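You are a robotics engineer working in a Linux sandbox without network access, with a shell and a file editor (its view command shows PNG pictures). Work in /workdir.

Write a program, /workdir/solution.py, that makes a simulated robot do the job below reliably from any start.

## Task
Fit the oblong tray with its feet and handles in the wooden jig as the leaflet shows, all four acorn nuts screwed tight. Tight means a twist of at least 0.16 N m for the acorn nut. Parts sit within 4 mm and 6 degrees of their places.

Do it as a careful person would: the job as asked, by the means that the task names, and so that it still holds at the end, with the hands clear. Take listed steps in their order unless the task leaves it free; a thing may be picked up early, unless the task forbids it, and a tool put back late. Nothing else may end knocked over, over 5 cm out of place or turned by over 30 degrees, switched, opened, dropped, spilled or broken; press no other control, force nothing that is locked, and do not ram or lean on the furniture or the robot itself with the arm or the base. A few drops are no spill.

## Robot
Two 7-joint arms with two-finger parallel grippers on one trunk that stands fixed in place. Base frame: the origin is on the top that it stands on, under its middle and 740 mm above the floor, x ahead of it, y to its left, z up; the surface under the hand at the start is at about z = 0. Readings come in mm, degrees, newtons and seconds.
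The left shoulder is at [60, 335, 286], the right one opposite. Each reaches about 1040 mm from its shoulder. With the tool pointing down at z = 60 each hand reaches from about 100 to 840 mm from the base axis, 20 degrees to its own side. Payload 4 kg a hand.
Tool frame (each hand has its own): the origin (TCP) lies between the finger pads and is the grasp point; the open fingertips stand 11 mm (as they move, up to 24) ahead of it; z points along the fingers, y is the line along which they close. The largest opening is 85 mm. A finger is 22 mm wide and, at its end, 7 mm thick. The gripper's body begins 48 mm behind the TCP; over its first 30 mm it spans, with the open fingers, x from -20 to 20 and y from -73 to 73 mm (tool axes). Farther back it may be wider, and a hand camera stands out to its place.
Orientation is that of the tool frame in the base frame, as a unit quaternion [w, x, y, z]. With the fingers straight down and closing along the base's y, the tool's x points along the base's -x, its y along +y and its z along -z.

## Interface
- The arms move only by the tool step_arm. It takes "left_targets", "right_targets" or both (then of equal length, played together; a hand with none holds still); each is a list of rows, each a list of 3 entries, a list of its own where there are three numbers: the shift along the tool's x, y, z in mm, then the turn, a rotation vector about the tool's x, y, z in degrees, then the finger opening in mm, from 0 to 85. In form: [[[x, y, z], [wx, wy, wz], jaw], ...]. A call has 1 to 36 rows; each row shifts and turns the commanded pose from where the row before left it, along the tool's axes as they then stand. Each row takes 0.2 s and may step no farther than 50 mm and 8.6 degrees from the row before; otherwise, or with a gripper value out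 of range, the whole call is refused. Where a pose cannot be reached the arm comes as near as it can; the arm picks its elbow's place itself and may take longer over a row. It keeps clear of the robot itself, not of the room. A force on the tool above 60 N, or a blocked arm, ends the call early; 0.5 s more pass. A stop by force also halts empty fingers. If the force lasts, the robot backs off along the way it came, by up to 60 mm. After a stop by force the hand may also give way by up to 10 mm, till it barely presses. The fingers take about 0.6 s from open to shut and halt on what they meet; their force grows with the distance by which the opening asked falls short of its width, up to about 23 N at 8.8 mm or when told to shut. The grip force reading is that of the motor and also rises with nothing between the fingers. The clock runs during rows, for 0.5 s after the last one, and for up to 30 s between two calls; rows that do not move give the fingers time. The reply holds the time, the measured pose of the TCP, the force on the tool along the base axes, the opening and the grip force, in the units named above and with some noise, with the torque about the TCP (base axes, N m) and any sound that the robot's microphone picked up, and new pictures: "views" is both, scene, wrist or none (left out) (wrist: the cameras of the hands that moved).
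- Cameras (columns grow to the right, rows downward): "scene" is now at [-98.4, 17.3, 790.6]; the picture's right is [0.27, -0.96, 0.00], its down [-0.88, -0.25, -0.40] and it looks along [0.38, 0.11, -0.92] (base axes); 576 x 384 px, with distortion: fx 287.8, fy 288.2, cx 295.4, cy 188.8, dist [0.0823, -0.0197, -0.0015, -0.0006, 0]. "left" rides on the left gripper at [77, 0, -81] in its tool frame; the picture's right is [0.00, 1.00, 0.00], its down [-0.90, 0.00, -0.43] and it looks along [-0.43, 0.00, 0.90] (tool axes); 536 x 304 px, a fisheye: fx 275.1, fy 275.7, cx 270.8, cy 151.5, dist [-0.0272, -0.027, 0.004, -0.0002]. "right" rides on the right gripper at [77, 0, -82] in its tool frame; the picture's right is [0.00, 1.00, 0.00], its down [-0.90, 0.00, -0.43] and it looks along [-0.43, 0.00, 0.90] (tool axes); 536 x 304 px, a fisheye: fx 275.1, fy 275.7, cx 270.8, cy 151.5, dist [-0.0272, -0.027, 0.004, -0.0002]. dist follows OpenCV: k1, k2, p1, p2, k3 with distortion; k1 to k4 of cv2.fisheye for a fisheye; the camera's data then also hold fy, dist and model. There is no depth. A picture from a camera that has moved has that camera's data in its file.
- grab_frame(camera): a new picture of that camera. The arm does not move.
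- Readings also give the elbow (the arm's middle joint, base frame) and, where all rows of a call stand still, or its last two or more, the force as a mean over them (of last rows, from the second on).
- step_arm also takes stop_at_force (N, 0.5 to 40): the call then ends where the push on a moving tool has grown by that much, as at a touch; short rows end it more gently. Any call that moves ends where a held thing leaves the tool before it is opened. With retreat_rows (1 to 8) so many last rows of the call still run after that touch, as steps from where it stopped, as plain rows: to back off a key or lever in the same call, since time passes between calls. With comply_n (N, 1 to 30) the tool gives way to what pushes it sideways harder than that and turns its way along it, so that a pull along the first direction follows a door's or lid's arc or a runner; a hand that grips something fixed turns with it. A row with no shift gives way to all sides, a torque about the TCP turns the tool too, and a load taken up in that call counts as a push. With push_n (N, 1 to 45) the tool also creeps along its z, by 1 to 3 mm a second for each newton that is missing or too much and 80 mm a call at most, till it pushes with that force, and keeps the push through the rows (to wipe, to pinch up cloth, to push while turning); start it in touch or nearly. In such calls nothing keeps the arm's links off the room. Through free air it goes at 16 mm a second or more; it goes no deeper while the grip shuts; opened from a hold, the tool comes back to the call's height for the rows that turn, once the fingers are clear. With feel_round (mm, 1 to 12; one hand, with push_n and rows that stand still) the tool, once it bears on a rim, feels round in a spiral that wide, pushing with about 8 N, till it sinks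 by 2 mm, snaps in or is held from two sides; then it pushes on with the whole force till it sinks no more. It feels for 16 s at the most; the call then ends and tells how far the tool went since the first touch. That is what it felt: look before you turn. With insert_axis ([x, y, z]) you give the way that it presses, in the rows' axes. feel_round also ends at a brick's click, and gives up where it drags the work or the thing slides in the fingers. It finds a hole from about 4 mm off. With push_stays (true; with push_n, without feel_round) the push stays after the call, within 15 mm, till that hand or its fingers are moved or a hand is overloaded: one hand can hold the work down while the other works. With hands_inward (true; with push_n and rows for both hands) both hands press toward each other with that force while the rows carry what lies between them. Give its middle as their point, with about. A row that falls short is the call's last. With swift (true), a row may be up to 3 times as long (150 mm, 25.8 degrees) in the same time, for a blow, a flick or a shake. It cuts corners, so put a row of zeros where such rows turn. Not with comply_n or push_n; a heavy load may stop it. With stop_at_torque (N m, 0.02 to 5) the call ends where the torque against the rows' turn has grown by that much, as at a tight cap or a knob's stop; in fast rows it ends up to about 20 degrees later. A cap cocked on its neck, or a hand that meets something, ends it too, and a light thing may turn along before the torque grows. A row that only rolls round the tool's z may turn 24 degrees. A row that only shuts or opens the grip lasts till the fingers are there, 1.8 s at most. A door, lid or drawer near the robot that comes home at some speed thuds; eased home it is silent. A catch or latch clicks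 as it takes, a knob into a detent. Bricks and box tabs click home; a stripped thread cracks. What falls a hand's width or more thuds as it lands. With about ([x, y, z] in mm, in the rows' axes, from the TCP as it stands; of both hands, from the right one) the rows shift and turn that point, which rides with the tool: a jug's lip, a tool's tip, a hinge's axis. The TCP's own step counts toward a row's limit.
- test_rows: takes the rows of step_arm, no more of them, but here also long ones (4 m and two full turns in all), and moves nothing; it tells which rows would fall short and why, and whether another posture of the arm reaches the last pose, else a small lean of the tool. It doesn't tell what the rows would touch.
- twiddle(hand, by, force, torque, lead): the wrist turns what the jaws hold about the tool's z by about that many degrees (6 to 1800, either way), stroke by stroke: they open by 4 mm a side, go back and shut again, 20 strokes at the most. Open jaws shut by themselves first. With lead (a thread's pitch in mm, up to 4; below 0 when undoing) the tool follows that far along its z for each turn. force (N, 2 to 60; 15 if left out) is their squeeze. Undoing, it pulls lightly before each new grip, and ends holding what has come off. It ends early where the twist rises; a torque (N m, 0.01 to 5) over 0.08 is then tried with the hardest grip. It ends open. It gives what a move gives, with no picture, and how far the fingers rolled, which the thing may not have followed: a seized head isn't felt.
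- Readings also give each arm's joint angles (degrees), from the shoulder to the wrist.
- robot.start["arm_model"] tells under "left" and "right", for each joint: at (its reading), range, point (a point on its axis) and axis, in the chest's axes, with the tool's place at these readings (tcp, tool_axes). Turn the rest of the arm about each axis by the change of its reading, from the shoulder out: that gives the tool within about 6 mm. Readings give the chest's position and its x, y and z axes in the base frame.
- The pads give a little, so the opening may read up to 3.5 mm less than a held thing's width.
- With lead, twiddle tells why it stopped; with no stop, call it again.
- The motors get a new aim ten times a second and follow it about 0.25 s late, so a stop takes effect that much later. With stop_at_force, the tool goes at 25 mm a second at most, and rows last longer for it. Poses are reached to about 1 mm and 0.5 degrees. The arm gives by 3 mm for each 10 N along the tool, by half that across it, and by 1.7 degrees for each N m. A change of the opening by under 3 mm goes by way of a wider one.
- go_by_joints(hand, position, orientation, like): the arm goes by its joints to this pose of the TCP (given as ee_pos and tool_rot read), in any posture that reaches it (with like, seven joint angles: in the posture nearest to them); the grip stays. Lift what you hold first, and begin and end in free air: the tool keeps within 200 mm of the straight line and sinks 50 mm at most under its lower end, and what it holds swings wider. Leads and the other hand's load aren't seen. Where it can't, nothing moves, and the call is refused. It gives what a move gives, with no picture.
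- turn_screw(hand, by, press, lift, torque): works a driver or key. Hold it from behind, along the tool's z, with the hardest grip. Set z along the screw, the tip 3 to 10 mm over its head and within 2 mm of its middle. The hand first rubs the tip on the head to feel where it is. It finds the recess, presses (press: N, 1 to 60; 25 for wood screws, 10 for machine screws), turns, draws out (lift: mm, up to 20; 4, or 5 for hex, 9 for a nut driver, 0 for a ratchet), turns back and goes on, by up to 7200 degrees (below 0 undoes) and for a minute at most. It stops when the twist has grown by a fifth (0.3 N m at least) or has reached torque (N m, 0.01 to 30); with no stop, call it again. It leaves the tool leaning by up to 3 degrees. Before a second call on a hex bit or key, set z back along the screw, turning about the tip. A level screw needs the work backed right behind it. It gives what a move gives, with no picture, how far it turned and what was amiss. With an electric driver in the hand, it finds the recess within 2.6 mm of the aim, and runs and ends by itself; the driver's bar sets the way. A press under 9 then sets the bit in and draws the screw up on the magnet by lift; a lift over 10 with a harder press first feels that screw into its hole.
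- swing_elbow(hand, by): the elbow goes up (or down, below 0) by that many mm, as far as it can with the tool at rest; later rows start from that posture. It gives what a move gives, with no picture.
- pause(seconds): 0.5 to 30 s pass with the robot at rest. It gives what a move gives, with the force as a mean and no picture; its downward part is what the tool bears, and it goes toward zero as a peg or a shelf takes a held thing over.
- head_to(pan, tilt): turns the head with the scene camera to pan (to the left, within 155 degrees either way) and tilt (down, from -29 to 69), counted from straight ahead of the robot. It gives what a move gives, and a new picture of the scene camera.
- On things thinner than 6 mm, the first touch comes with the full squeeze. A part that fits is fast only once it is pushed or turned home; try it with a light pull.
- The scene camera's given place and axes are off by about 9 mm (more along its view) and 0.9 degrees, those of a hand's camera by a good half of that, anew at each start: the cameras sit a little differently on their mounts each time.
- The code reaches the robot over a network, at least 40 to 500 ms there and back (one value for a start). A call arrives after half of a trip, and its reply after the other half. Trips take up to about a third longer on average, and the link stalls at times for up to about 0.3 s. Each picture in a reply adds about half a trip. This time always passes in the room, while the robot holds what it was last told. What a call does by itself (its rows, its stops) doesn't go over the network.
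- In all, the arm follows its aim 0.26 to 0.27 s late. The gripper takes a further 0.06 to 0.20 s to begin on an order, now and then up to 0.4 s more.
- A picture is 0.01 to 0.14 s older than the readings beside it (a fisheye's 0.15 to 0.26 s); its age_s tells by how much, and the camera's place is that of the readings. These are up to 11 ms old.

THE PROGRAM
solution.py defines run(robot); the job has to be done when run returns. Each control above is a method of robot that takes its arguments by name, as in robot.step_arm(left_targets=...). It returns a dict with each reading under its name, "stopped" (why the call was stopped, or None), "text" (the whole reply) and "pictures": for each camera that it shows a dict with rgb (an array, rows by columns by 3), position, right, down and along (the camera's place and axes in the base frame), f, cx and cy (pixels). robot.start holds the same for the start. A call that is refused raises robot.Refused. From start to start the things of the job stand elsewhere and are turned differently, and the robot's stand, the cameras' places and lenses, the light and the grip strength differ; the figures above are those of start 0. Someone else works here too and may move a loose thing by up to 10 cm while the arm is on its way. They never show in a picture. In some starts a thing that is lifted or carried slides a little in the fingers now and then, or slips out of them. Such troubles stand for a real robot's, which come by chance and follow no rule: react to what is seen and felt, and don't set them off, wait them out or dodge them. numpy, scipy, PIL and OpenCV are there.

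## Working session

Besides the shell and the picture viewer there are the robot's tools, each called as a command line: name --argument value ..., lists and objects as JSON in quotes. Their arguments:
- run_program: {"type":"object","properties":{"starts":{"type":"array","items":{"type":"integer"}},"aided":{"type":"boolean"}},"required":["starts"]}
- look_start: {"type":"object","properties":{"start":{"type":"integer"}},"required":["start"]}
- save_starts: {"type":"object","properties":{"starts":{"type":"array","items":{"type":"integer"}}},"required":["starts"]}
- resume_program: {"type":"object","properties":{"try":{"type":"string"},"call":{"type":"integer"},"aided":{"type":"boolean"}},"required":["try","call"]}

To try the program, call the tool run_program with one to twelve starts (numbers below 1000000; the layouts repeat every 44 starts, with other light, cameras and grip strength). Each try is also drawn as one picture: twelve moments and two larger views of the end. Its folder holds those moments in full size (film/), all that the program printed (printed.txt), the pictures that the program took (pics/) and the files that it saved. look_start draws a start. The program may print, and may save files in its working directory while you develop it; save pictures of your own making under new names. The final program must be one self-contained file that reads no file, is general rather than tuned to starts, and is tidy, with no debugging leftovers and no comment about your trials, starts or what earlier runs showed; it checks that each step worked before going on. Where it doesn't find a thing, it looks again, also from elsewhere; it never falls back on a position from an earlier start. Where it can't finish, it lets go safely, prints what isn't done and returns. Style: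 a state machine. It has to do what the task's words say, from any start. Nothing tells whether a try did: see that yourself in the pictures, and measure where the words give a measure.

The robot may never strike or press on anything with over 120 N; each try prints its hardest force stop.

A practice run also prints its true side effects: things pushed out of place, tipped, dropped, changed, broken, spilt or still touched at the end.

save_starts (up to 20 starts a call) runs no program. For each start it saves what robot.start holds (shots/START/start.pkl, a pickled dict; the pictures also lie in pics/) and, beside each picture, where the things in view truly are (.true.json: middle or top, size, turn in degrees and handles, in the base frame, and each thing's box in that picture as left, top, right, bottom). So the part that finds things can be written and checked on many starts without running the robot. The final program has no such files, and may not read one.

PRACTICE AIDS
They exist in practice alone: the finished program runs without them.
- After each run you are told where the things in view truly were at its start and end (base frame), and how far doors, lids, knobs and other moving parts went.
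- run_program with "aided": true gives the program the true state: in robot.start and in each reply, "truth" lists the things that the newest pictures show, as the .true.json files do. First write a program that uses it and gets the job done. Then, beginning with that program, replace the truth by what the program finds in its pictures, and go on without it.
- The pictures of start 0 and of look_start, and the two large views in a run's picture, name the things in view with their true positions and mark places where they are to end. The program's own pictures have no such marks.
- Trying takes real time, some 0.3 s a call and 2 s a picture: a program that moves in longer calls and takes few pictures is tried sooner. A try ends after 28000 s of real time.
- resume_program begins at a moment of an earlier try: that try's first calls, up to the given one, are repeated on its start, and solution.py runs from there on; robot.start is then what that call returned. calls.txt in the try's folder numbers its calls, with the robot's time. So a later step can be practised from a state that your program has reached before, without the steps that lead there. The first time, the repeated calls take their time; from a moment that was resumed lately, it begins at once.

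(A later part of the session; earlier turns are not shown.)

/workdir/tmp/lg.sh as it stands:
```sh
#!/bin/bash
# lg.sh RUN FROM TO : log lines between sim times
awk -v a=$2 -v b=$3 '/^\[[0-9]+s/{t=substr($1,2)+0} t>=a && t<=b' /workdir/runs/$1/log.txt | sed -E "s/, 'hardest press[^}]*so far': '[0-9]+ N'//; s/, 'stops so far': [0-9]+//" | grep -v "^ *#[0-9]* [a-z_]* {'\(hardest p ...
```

```bash
cd /workdir && tmp/lg.sh 031_start24 2350 2720 260 | grep -v "^\[.*\] \(take_stock\|choose\)\|stock \|fit shows\|fit at_rest\|spot L[0-9]* $" | head -90; grep "examine L" runs/031_start24/log.txt | tail -400 | sed -E 's/.* at \[ *([-0-9.]+) +([-0-9.]+) .*-> (\w+).*/\1 \2 \3/' | awk '{print int($1/30)*30, int($2/30)*30, $3}' | sort | uniq -c | sort -rn | head
```

```text
[2361s #1207 cpu118] study
      examine L[212, 213] at [528.  -8.  13.] -> nut (527.8 -7.5 -1.2 y0.0 t1.7) q0.93 err[-0.9 0.8 -1.7 y0.0 T0 z0]
      examine L[212, 213, 214] at [528.  -8.  13.] -> nut (528.1 -7.4 -1.3 y-0.8 t1.1) q0.68 err[0.0 -95.1 -1.8 y0.0 T0 z0]
      spot L212 nut q1.24 (528 88 0) err[-0.3 -0.1 -0.5 y-0.0 T0 z0]
      spot L213 nut q0.00 (476 -71 46) err[-51.7 -159.4 45.5 y0.0 T0 z0]
      spot L223 nut q0.00 (286 161 46) err[-241.9 72.5 45.5 y0.0 T0 z0]
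[2452s #1254 cpu123] study
      examine L[224, 225] at [286. 161.  60.] -> NONE
      examine L[224, 225, 226] at [286. 161.  60.] -> NONE
      spot L228 nut q0.82 (528 -7 0) err[-0.9 1.0 -0.5 y-0.0 T0 z0] | nut q0.81 (528 88 0) err[0.0 0.3 -0.5 y0.0 T0 z0]
[2493s #1278 cpu124] study
      examine L[229, 230] at [528.  88.  14.] -> nut (527.9 88.4 0.0 y-8.0 t0.0) q0.97 err[-0.1 0.4 -0.5 y0.0 T0 z0]
      examine L[229, 230, 231] at [528.  88.  14.] -> nut (527.4 88.9 -1.1 y-4.8 t4.3) q0.96 err[0.3 0.3 -1.7 y0.0 T0 z0]
      spot L230 nut q1.06 (528 -7 0) err[-1.0 1.0 -0.5 y0.0 T0 z0]
      spot L231 nut q0.92 (529 -6 0) err[0.4 1.7 -0.5 y0.0 T0 z0]
      spot L232 nut q0.89 (528 -8 0) err[-1.3 -0.1 -0.5 y0.0 T0 z0]
      spot L236 nut q0.00 (288 -78 46) err[-9.7 114.8 45.5 y0.0 T0 z0]
[2564s #1312 cpu128] study
      examine L[237, 238] at [288. -78.  60.] -> NONE
      examine L[237, 238, 239] at [288. -78.  60.] -> NONE
      spot L238 nut q0.00 (305 -86 46) err[6.9 106.9 45.5 y0.0 T0 z0]
      spot L240 nut q0.64 (528 -5 0) err[-1.0 2.5 -0.5 y0.0 T0 z0] | nut q0.71 (528 90 0) err[-0.4 1.6 -0.5 y0.0 T0 z0]
      spot L242 nut q0.60 (527 -9 0) err[-1.9 -1.3 -0.5 y-0.0 T0 z0] | nut q0.56 (527 84 0) err[-1.4 -3.7 -0.5 y0.0 T0 z0]
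      spot L244 nut q0.00 (265 144 46) err[-263.4 55.6 45.5 y0.0 T0 z0] | nut q0.00 (263 51 46) err[-35.2 243.9 45.5 y0.0 T0 z0]
[2636s #1350 cpu130] study
      examine L[245, 246] at [265. 144.  60.] -> NONE
      examine L[245, 246, 247] at [265. 144.  60.] -> NONE
      spot L246 nut q0.00 (298 180 46) err[-230.3 91.5 45.5 y0.0 T0 z0]
      spot L247 nut q0.00 (271 152 46) err[-257.5 64.2 45.5 y0.0 T0 z0] | nut q0.00 (268 -4 46) err[-30.0 188.7 45.5 y0.0 T0 z0]
[2659s #1364 cpu131] study
      examine L[248, 249] at [271. 152.  60.] -> NONE
      examine L[248, 249, 250] at [271. 152.  60.] -> NONE
      spot L248 nut q0.00 (527 92 0) err[-0.8 3.6 -0.5 y0.0 T0 z0] | nut q0.00 (530 -5 0) err[0.9 3.0 -0.5 y0.0 T0 z0]
      spot L253 nut q0.00 (372 -101 46) err[74.1 92.3 45.5 y0.0 T0 z0]
     83 510 0 nut
     75 510 60 nut
     26 510 -90 nut
     19 510 60 NONE
     18 270 -60 NONE
     16 360 -90 NONE
     14 240 120 NONE
     12 270 150 NONE
     12 270 -180 nut
     11 510 0 NONE
```

```bash
cd /workdir && for s in 16 19 ; do echo == $s; awk '/^\[[0-9]+s/{t=$1} /plan |HARNESS|^[a-z]/{print t, $0}' runs/031_start$s/log.txt | sed -E 's/ +/ /g; s/ y-?[0-9.]+ t0.0\)/)/g; s/ q1.00//' | cut -c1-130; done
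```

```text
== 16
[175s plan foot (278.0 206.9 0.0) q0.94 -> foot 1: right cost 0.1 skew 0.0 goal (328.5 201.0 11.0)
[224s plan foot (292.8 -65.6 0.0) q1.11 -> foot 2: right cost 0.5 skew 0.2 goal (432.5 201.0 11.0)
[274s plan foot (362.7 -147.9 0.0) q0.89 -> foot 3: right cost 0.5 skew 0.2 goal (328.5 -3.0 11.0)
[310s plan foot (108.9 -201.5 0.0) q1.10 -> foot 4: left cost 0.2 skew 0.0 goal (432.5 -3.0 11.0)
[338s HARNESS drop foot at (362.3 -79.7 69.8 y69.2 t0.1) row 10/14 width 0.1
[338s the foot has slipped out of the fingers
[371s plan foot (360.3 -78.4 0.0) -> foot 4: left cost 0.0 skew 0.0 goal (432.5 -3.0 11.0)
[387s HARNESS drop foot at (433.0 -3.1 33.9 y89.9 t0.1) row 7/7 width 5.5
[387s the foot has slipped out of the fingers
[421s plan tray (346.2 423.2 0.0) -> tray: left cost 1.3 skew 0.2 goal (380.5 99.0 43.0)
[489s plan handle (499.0 -133.4 0.0) q0.79 -> handle 1: left cost 0.3 skew 0.1 goal (380.5 201.0 46.0)
[542s plan handle (349.7 -401.9 0.0) q0.55 -> handle 2: left cost 0.9 skew 0.3 goal (380.5 -3.0 46.0)
[604s plan nut (111.1 -54.2 0.0) q1.16 -> nut 1: left cost 1.0 skew 0.2 goal (328.5 201.0 56.0)
[819s plan nut (408.2 -175.3 0.0) q0.83 -> nut 2: left cost 0.5 skew 0.2 goal (432.5 201.0 56.0)
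[988s plan nut (354.0 -273.8 0.0) q0.60 -> nut 3: left cost 0.6 skew 0.2 goal (328.5 -3.0 56.0)
[1007s the nut has slipped out of the fingers
[1062s plan nut (368.1 -272.3 11.6 y120.8 t89.0) -> None: right cost 0.7 skew 0.0 goal (496.0 -104.0 0.0)
[1128s plan nut (496.6 -107.0 -1.5 y-132.8 t0.4) -> None: right cost 0.1 skew 0.0 goal (496.0 -104.0 0.0)
[1188s plan nut (495.6 -104.4 -1.5 y1.1 t3.4) -> None: right cost 0.1 skew 0.0 goal (496.0 -104.0 0.0)
[1245s plan nut (496.5 -103.9 -1.5 y1.4 t1.4) -> None: right cost 0.1 skew 0.0 goal (496.0 -104.0 0.0)
[1264s HARNESS drop nut at (496.5 -105.4 40.6 y0.3 t1.3) row 1/5 width 0.2
[1264s the nut has slipped out of the fingers
[1303s plan nut (496.8 -129.6 10.4 y-48.9 t89.0) -> None: right cost 1.8 skew 0.7 goal (432.0 -136.0 0.0)
[1369s plan nut (432.4 -138.8 -1.9 y-0.9 t3.1) -> None: right cost 0.2 skew 0.0 goal (496.0 -104.0 0.0)
[1423s plan nut (494.7 -105.4 -1.3 y0.1 t3.5) -> None: right cost 0.1 skew 0.0 goal (496.0 -104.0 0.0)
[1487s plan nut (496.6 -102.7 -1.5 y-91.1 t2.1) -> None: right cost 0.2 skew 0.0 goal (496.0 -104.0 0.0)
[1544s plan nut (496.7 -105.2 -1.6 y-0.9 t2.7) -> None: right cost 0.1 skew 0.0 goal (496.0 -104.0 0.0)
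[1604s plan nut (495.9 -104.5 -2.0 y0.5 t4.3) -> None: right cost 0.4 skew 0.0 goal (496.0 -104.0 0.0)
[1674s plan nut (497.1 -105.6 -1.4 y0.9 t3.4) -> None: right cost 0.4 skew 0.0 goal (496.0 -104.0 0.0)
[1740s plan nut (497.6 -104.8 -1.7 y173.4 t3.0) -> None: left cost 0.1 skew 0.0 goal (496.0 -104.0 0.0)
[1799s plan nut (597.4 -207.9 0.0) q0.60 -> nut 3: right cost 0.6 skew 0.2 goal (328.5 -3.0 56.0)
[1859s the nut 3 does not go in
[1921s plan nut (398.6 -136.3 -1.5 y3.2 t3.5) -> None: right cost 0.3 skew 0.2 goal (432.0 -200.0 0.0)
[1990s plan nut (434.2 -199.9 -1.7 y170.2 t3.7) -> None: right cost 0.3 skew 0.2 goal (400.0 -136.0 0.0)
[2058s plan nut (401.0 -134.4 -1.7 y178.6 t1.9) -> None: right cost 0.5 skew 0.2 goal (400.0 -136.0 0.0)
[2116s plan nut (398.8 -136.8 -1.9 y0.5 t4.1) -> None: right cost 0.2 skew 0.2 goal (400.0 -136.0 0.0)
[2180s plan nut (400.4 -136.9 -1.6 y-172.2 t3.2) -> None: right cost 0.4 skew 0.2 goal (432.0 -200.0 0.0)
[2247s plan nut (431.6 -200.2 -1.6 y86.9 t4.5) -> None: left cost 0.1 skew 0.0 goal (432.0 -200.0 0.0)
[2307s plan nut (433.6 -200.3 -1.5 y1.8 t3.7) -> None: left cost 0.1 skew 0.0 goal (368.0 -232.0 0.0)
[2365s plan nut (368.0 -232.8 -1.6 y140.8 t3.0) -> None: right cost 0.3 skew 0.2 goal (432.0 -200.0 0.0)
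[2422s plan nut (431.8 -201.9 -1.6 y86.9 t3.7) -> None: right cost 0.3 skew 0.2 goal (432.0 -200.0 0.0)
[2485s plan nut (432.7 -198.8 -1.7 y-136.5 t2.6) -> None: right cost 0.5 skew 0.2 goal (400.0 -136.0 0.0)
[2543s plan nut (399.4 -136.9 -1.9 y93.2 t1.7) -> None: right cost 0.5 skew 0.2 goal (400.0 -136.0 0.0)
[2613s no hand can pick up a nut
[2613s no hand can pick up a nut
[2613s no hand can pick up a nut
[2613s no hand can pick up a nut
[2613s no hand can pick up a nut
[2613s not done: nut 3, nut 4
== 19
[155s plan foot (494.6 -25.0 0.0) q0.78 -> foot 1: left cost 0.4 skew 0.2 goal (327.6 152.4 11.0)
[189s plan foot (495.6 -95.9 0.0) q0.80 -> foot 2: left cost 0.2 skew 0.2 goal (431.6 152.4 11.0)
[227s plan foot (411.5 -118.8 0.0) q0.92 -> foot 3: left cost 0.1 skew 0.0 goal (327.6 -51.6 11.0)
[269s plan foot (458.9 -335.9 0.0) q0.59 -> foot 4: right cost 0.3 skew 0.2 goal (431.6 -51.6 11.0)
[325s plan nut (359.3 -149.2 0.0) q1.19 -> None: left cost 0.1 skew 0.0 goal (336.0 -200.0 0.0)
[395s plan handle (519.8 70.5 0.0) q0.83 -> None: right cost 0.2 skew 0.0 goal (560.0 -232.0 0.0)
[444s plan nut (434.2 -153.8 -2.7 y2.4 t3.4) -> None: right cost 0.3 skew 0.2 goal (400.0 -168.0 0.0)
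[508s plan nut (401.0 -168.9 -1.7 y0.9 t1.7) -> None: left cost 0.0 skew 0.0 goal (400.0 -168.0 0.0)
[580s plan nut (400.1 -168.2 -1.4 y0.7 t3.3) -> None: right cost 0.4 skew 0.2 goal (400.0 -168.0 0.0)
[646s plan nut (400.8 -167.9 -1.4 y-2.1 t1.1) -> None: left cost 0.1 skew 0.0 goal (400.0 -168.0 0.0)
[663s HARNESS drop nut at (397.9 -167.3 41.1 y-2.5 t0.9) row 1/5 width 0.1
[663s the nut has slipped out of the fingers
[712s plan nut (397.6 -166.2 -1.7 y-4.7 t1.4) -> None: left cost 0.1 skew 0.0 goal (400.0 -168.0 0.0)
[776s plan nut (401.3 -169.0 -1.6 y-5.0 t1.0) -> None: left cost 0.1 skew 0.0 goal (400.0 -168.0 0.0)
[794s HARNESS drop nut at (402.6 -167.3 70.7 y-3.6 t1.2) row 2/5 width 0.0
[794s the nut has slipped out of the fingers
[850s plan nut (427.9 -256.3 11.6 y84.7 t89.0) -> None: left cost 1.6 skew 0.0 goal (400.0 -168.0 0.0)
[866s HARNESS drop nut at (400.0 -168.4 66.3 y0.3 t0.2) row 19/21 width 0.1
[866s the nut has slipped out of the fingers
[921s plan nut (370.8 -162.4 11.6 y73.3 t89.0) -> None: left cost 0.6 skew 0.0 goal (272.0 -168.0 0.0)
[990s plan nut (270.6 -171.0 -1.7 y-1.3 t3.1) -> None: left cost 0.1 skew 0.0 goal (272.0 -168.0 0.0)
[1051s plan nut (273.4 -166.6 -1.5 y-135.3 t1.6) -> None: left cost 0.0 skew 0.0 goal (272.0 -168.0 0.0)
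[1109s plan nut (271.6 -168.2 -1.3 y1.4 t3.9) -> None: left cost 0.1 skew 0.0 goal (272.0 -168.0 0.0)
[1180s plan nut (272.1 -169.5 -1.3 y-0.8 t0.4) -> None: left cost 0.1 skew 0.0 goal (272.0 -168.0 0.0)
[1248s plan nut (272.4 -167.7 -1.7 y0.3 t1.4) -> None: left cost 0.1 skew 0.0 goal (272.0 -168.0 0.0)
[1320s plan nut (271.6 -169.1 -1.6 y-130.5 t1.5) -> None: left cost 0.1 skew 0.0 goal (272.0 -168.0 0.0)
[1389s plan nut (272.9 -167.2 -2.6 y-94.7 t3.2) -> None: left cost 0.2 skew 0.0 goal (272.0 -168.0 0.0)
[1452s plan nut (270.7 -168.1 -1.1 y-134.0 t2.3) -> None: left cost 0.1 skew 0.0 goal (272.0 -168.0 0.0)
[1513s plan tray (305.0 350.9 0.0) -> tray: left cost 1.2 skew 0.0 goal (379.6 50.4 43.0)
[1583s plan handle (561.0 -232.7 0.0) -> handle 1: right cost 0.3 skew 0.0 goal (379.6 152.4 46.0)
[1629s plan handle (195.4 -289.4 0.0) -> handle 2: left cost 0.3 skew 0.0 goal (379.6 -51.6 46.0)
[1680s plan nut (236.4 28.9 0.0) q0.75 -> nut 1: right cost 0.8 skew 0.2 goal (327.6 152.4 56.0)
[1842s plan nut (494.0 -160.2 0.0) q0.97 -> nut 2: right cost 0.5 skew 0.2 goal (431.6 152.4 56.0)
[2003s plan nut (393.2 -263.8 0.0) q0.84 -> nut 3: right cost 0.6 skew 0.2 goal (327.6 -51.6 56.0)
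[2157s plan nut (272.3 -169.1 0.0) -> nut 4: right cost 0.9 skew 0.6 goal (431.6 -51.6 56.0)
[2315s the tray is fitted and its four nuts are tight
```

```bash
cd /workdir; ls; wc -l src/*.py; cat build.py; cat dev/wrap.py
```

```text
bak
build.py
dev
pics
runs
shots
solution.py
src
start0
tmp
    89 src/a_head.py
    72 src/b_shapes.py
   112 src/c_body.py
   170 src/d_view.py
   169 src/e_fit.py
    93 src/f_find.py
   133 src/g_bench.py
   199 src/h_plan.py
   159 src/i_arm.py
   150 src/j_grasp.py
   278 src/k_spot.py
   121 src/l_motion.py
   540 src/m_job.py
  2285 total
"""build.py final | dev [extra python] | resume RUNDIR CALL [extra python]"""
import glob, sys, base64, shutil, time, os
src = ''.join(open(f).read() for f in sorted(glob.glob('/workdir/src/[a-z]_*.py')))
mode = sys.argv[1]
if mode != 'final':
    src += open('/workdir/dev/wrap.py').read()
    extra = sys.argv[2:]
    if mode == 'resume':
        f = sorted(glob.glob(f'/workdir/runs/{extra[0]}/state_{int(extra[1]):04d}_*'), key=os.path.getmtime)[0]; print(f)
        src += f"\n_RESUME = {base64.b64encode(open(f,'rb').read())!r}\n_RESUME_CALL = {int(extra[1])}\n"; extra = extra[2:]
    for e in extra: src += '\n' + (open(e).read() if e.endswith('.py') else e) + '\n'
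compile(src, 'solution.py', 'exec'); open('/workdir/solution.py', 'w').write(src)
shutil.copytree('/workdir/src', f'/workdir/bak/src_{time.strftime("%d_%H%M%S")}')
print(len(src.splitlines()), 'lines')


# ================================================================ development wrapper
import pickle as _pk, time as _tm, traceback as _tb, base64 as _b64, zlib as _zl, builtins as _bi
np.set_printoptions(precision=1, suppress=True, linewidth=200)
_LOG = open('log.txt', 'w')
def print(*a, **k):
    _bi.print(*a, file=_LOG, flush=True)
    if not str(a[0]).startswith(('  ', '[')): _bi.print(f"@{_S['job'].rig.reading['time']:.0f}s #{_S['calls']}" if _S['job'] else '', *a)
_S = dict(calls=0, looks=0, state='', truth=None, job=None)
_KIND = {'tray foot': 'foot', 'oblong tray': 'tray', 'tray handle': 'handle', 'acorn nut': 'nut', 'leaflet': 'leaflet'}
def _ps(P): return f"({P[0,3]:.1f} {P[1,3]:.1f} {P[2,3]:.1f} y{yaw_of(P):.1f} t{tilt_of(P):.1f})"
def _true(kind, pose):
    c = carry(pose, middle(kind)); T = [t for t in (_S['truth'] or []) if _KIND.get(t['name']) == kind]
    if not T: return ''
    t = min(T, key=lambda t: np.linalg.norm(vec(*t['centre']) - c)); e = c - t['centre']
    return f" err[{e[0]:.1f} {e[1]:.1f} {e[2]:.1f} y{wrapped(yaw_of(pose) - t['yaw'], dict(SYMMETRY, leaflet=360)[kind]) * (kind != 'nut'):.1f} T{t['tilt']} z{t['foot_top_z'][0]:.0f}]"
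_call0 = Rig.call
def _call(self, control, **a):
    _S['calls'] += 1
    r = _call0(self, control, **a)
    if r.get('truth') and control == 'grab_frame': _S['truth'] = r['truth']
    odd = {k: v for k, v in r.items() if not k.startswith(('left_', 'right_', 'chest', 'stopped')) and k not in ('taken', 'text', 'time', 'truth', 'pictures', 'head pan, tilt', 'arm_model') and 'joints allow' not in k and 'so far' not in k}
    if control == 'test_rows': odd = {k: v for k, v in odd.items() if 'fall short' in k}
    if r.get('stopped') and not ('stop_at_force' in a and 'changed by as much' in r['stopped']): odd['STOP'] = r['stopped']
    if odd: print(f"      #{_S['calls']} {control}", str(odd)[:330])
    if control == 'swing_elbow': print('      swing', a, 'now off', np.linalg.norm(posture(a['hand'], self.arms[SIDES.index(a['hand'])].tool)[1] - r[a['hand'] + '_elbow']).round())
    return r
Rig.call = _call
_look0 = Rig.look
def _look(self, name):
    v = _look0(self, name); j = _S['job']
    pic = dict(v.picture); pic['rgb'] = cv2.imencode('.png', pic['rgb'])[1]
    b = j.bench
    d = dict(pic=pic, name=name, last={k: x for k, x in self.reading.items() if k not in ('pictures', 'arm_model', 'text', 'truth')}, truth=_S['truth'], state=_S['state'],
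             wood=v.camera.wood, mount=v.camera.mount, call=_S['calls'], load={a.side: (a.load.kind, a.load.pose) for a in self.arms if a.load},
             bench=b and dict(top=b.top.astype(np.float16), jig=b.jig, leaflet=b.leaflet, wall=b.wall, loose=[(p.kind, p.pose, p.quality, p.sure) for p in b.loose], filled=[s.filled for s in b.slots], untouched=b.untouched))
    open(f"look_{_S['looks']:03d}.pkl", 'wb').write(_zl.compress(_pk.dumps(d), 1)); v.number = _S['looks']; _S['looks'] += 1
    return v
Rig.look = _look
_fit0 = fit
def fit(kind, pose, views, *a, **k):
    f = _fit0(kind, pose, views, *a, **k)
    import sys; who = sys._getframe(1).f_code.co_name
    if who not in ('identify', '<genexpr>', 'examine'):
        print(f"      fit {who} L{getattr(views[0], 'number', '')} {kind} {_ps(f.pose)} m{f.match:.2f} s{f.seen:.2f} d{twist_between(pose, f.pose)}" + (_true('tray' if kind == 'holes' else kind, f.pose) if kind != 'jig' else ''))
    return f
_cal0 = calibrate
def calibrate(jig, views):
    p, m = _cal0(jig, views); print('      calibrate', _ps(jig), '->', _ps(p), np.round(np.array(m) * 100).astype(int), {k: c.mount.round(2).tolist() for k, c in _S['job'].rig.cameras.items()}); return p, m
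_spot0 = spot
def spot(view, *a):
    S = _spot0(view, *a)
    if _S['state'] != 'measure_jig' or not view.lens.fisheye:
        print(f"      spot L{getattr(view, 'number', '')}", ' | '.join(f"{s.kind}{'-lying' if s.fallen else ''} q{s.quality:.2f} ({s.pose[0,3]:.0f} {s.pose[1,3]:.0f} {s.pose[2,3]:.0f})" + _true(s.kind, s.pose) for s in S))
    return S
_ex0, _ext0, _rel0 = examine, examine_tray, relocate
def _show(t): return f"{t.kind} {_ps(t.pose)} q{t.quality:.2f}" + _true(t.kind, t.pose) if t else 'NONE'
def examine(views, bench, point):
    t = _ex0(views, bench, point); print(f"      examine L{[v.number for v in views]} at {point.round()} -> {_show(t)}"); return t
def examine_tray(views, pose):
    t = _ext0(views, pose); print(f"      examine_tray L{[v.number for v in views]} -> {_show(t)}"); return t
def relocate(view, part):
    p = _rel0(view, part); print(f"      relocate L{view.number} {part.kind} was{_true(part.kind, part.pose)} -> " + ('NONE' if p is None else _ps(p) + _true(part.kind, p))); return p
_glide0 = Arm.glide
def _glide(self, end, step=20.0, **o):
    r = _glide0(self, end, step, **o); j = _S['job']
    if 'stop_at_force' in o and _S['state'] == 'gauge': print(f"      gauge {carry(inverse(j.task.slot.pose), carry(self.tool, (0, 0, TIP)))} {r}"[:60])
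    if 'stop_at_force' in o and self.load and j.task.transfer and (r or step < 2):
        print(f"      lowered: off goal {twist_between(j.task.transfer.goal, self.tool @ self.load.pose)} F{self.read('force')} w{self.width} {'touch' if r else 'free'}")
    return r
Arm.glide = _glide
_play0 = Arm.play
def _play(self, poses, jaws=None, **o):
    r = _play0(self, poses, jaws, **o)
    if _S['state'] == 'run_down' and self.jaw == 0: print(f"      stroke T{self.read('wrist_torque')} F{self.read('force')} w{self.width} g{self.read('gripper_force')}")
    return r
Arm.play = _play
_take0 = Job.take_on
def _take(self, part, slot):
    r = _take0(self, part, slot); t = self.task and self.task.transfer
    print(f"      plan {part.kind} {_ps(part.pose)} q{part.quality:.2f} -> {slot and slot.name}: " + (f"{t.side} cost {t.cost:.1f} skew {t.skew:.1f} goal {_ps(t.goal)}" if r else 'NONE'))
    return r
Job.take_on = _take
def _state(name):
    f = getattr(Job, name)
    def g(self):
        _S['state'] = name
        print(f"[{self.rig.reading['time']:.0f}s #{_S['calls']} cpu{_tm.process_time():.0f}] {name}", flush=True)
        if self.bench and self.bench.slots:
            keep = dict(bench=self.bench, cameras=self.rig.cameras, stage=self.stage, state=name, looks=self.motion.looks, more=dict(upset=self.upset, studied=self.studied), tried=self.motion.tried, task=self.task and {**vars(self.task), 'arm': self.task.arm and self.task.arm.side},
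                        arms=[{k: v for k, v in vars(a).items() if k != 'rig'} for a in self.rig.arms], reading={k: x for k, x in self.rig.reading.items() if k not in ('pictures', 'arm_model', 'text', 'truth')})
            open(f"state_{_S['calls']:04d}_{name}.pkl", 'wb').write(_zl.compress(_dumps(keep), 1))
        if _STOP(self, name): return None
        if name in ('seat', 'set_down') and self.task.arm.load and self.rig.robot.start.get('truth') is not None and self.task.arm.load.kind != 'tray':
            a = self.task.arm; self.rig.look(a.side); print('      HELD', a.load.kind, _true(a.load.kind, a.tool @ a.load.pose), 'w', a.width, a.load.width)
        r = f(self)
        if name == 'take_stock' and r == self.choose:
            for p in self.bench.loose: print(f"      stock {p.kind} {_ps(p.pose)} q{p.quality:.2f} {'sure' if p.sure else ''}")
        if name == 'measure_jig':
            for p in self.bench.loose: print(f"      loose {p.kind} {_ps(p.pose)} q{p.quality:.2f} {'sure' if p.sure else ''}")
            print('      leaflet', _ps(self.bench.leaflet), 'wall', _ps(self.bench.wall))
        return r
    setattr(Job, name, g)
class _P(_pk.Pickler):
    def persistent_id(self, o): return o.__name__ if isinstance(o, type) and o.__name__ in ('Bench', 'Thing', 'Slot', 'Load', 'Transfer', 'Camera', 'Stroke') else None
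class _U(_pk.Unpickler):
    def persistent_load(self, n): return globals()[n]
def _dumps(o):
    import io; f = io.BytesIO(); _P(f).dump(o); return f.getvalue()
for _n in 'survey measure_jig take_stock study put_away choose approach grasp carry line_up_tray seat release set_down inspect reach_nut run_down tighten gauge recover'.split(): _state(_n)
def _STOP(job, name): return False
_RESUME = None
def run(robot):
    if _RESUME:
        import io; k = _U(io.BytesIO(_zl.decompress(_b64.b64decode(_RESUME)))).load(); _S['calls'] = _RESUME_CALL
        robot.start = {**k['reading'], **robot.start, 'pictures': {}}
    job = _S['job'] = Job(robot)
    if _RESUME:
        job.bench, job.rig.cameras, job.stage = k['bench'], k['cameras'], k['stage']; job.motion = Motion(job.rig, job.bench); job.motion.looks, job.motion.tried = k['looks'], k['tried']; vars(job).update(k['more'])
        for a, v in zip(job.rig.arms, k['arms']): vars(a).update(v)
        if k['task']: job.task = Task(**{**k['task'], 'arm': k['task']['arm'] and job.rig.arms[SIDES.index(k['task']['arm'])]})
        job.survey = getattr(job, k['state'])
    try: job.run()
    except Exception: print('CRASH', _tb.format_exc())
    print(f"END {job.rig.reading['time']:.0f}s calls {_S['calls']} looks {_S['looks']} cpu {_tm.process_time():.0f} mishaps {job.mishaps}")
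```

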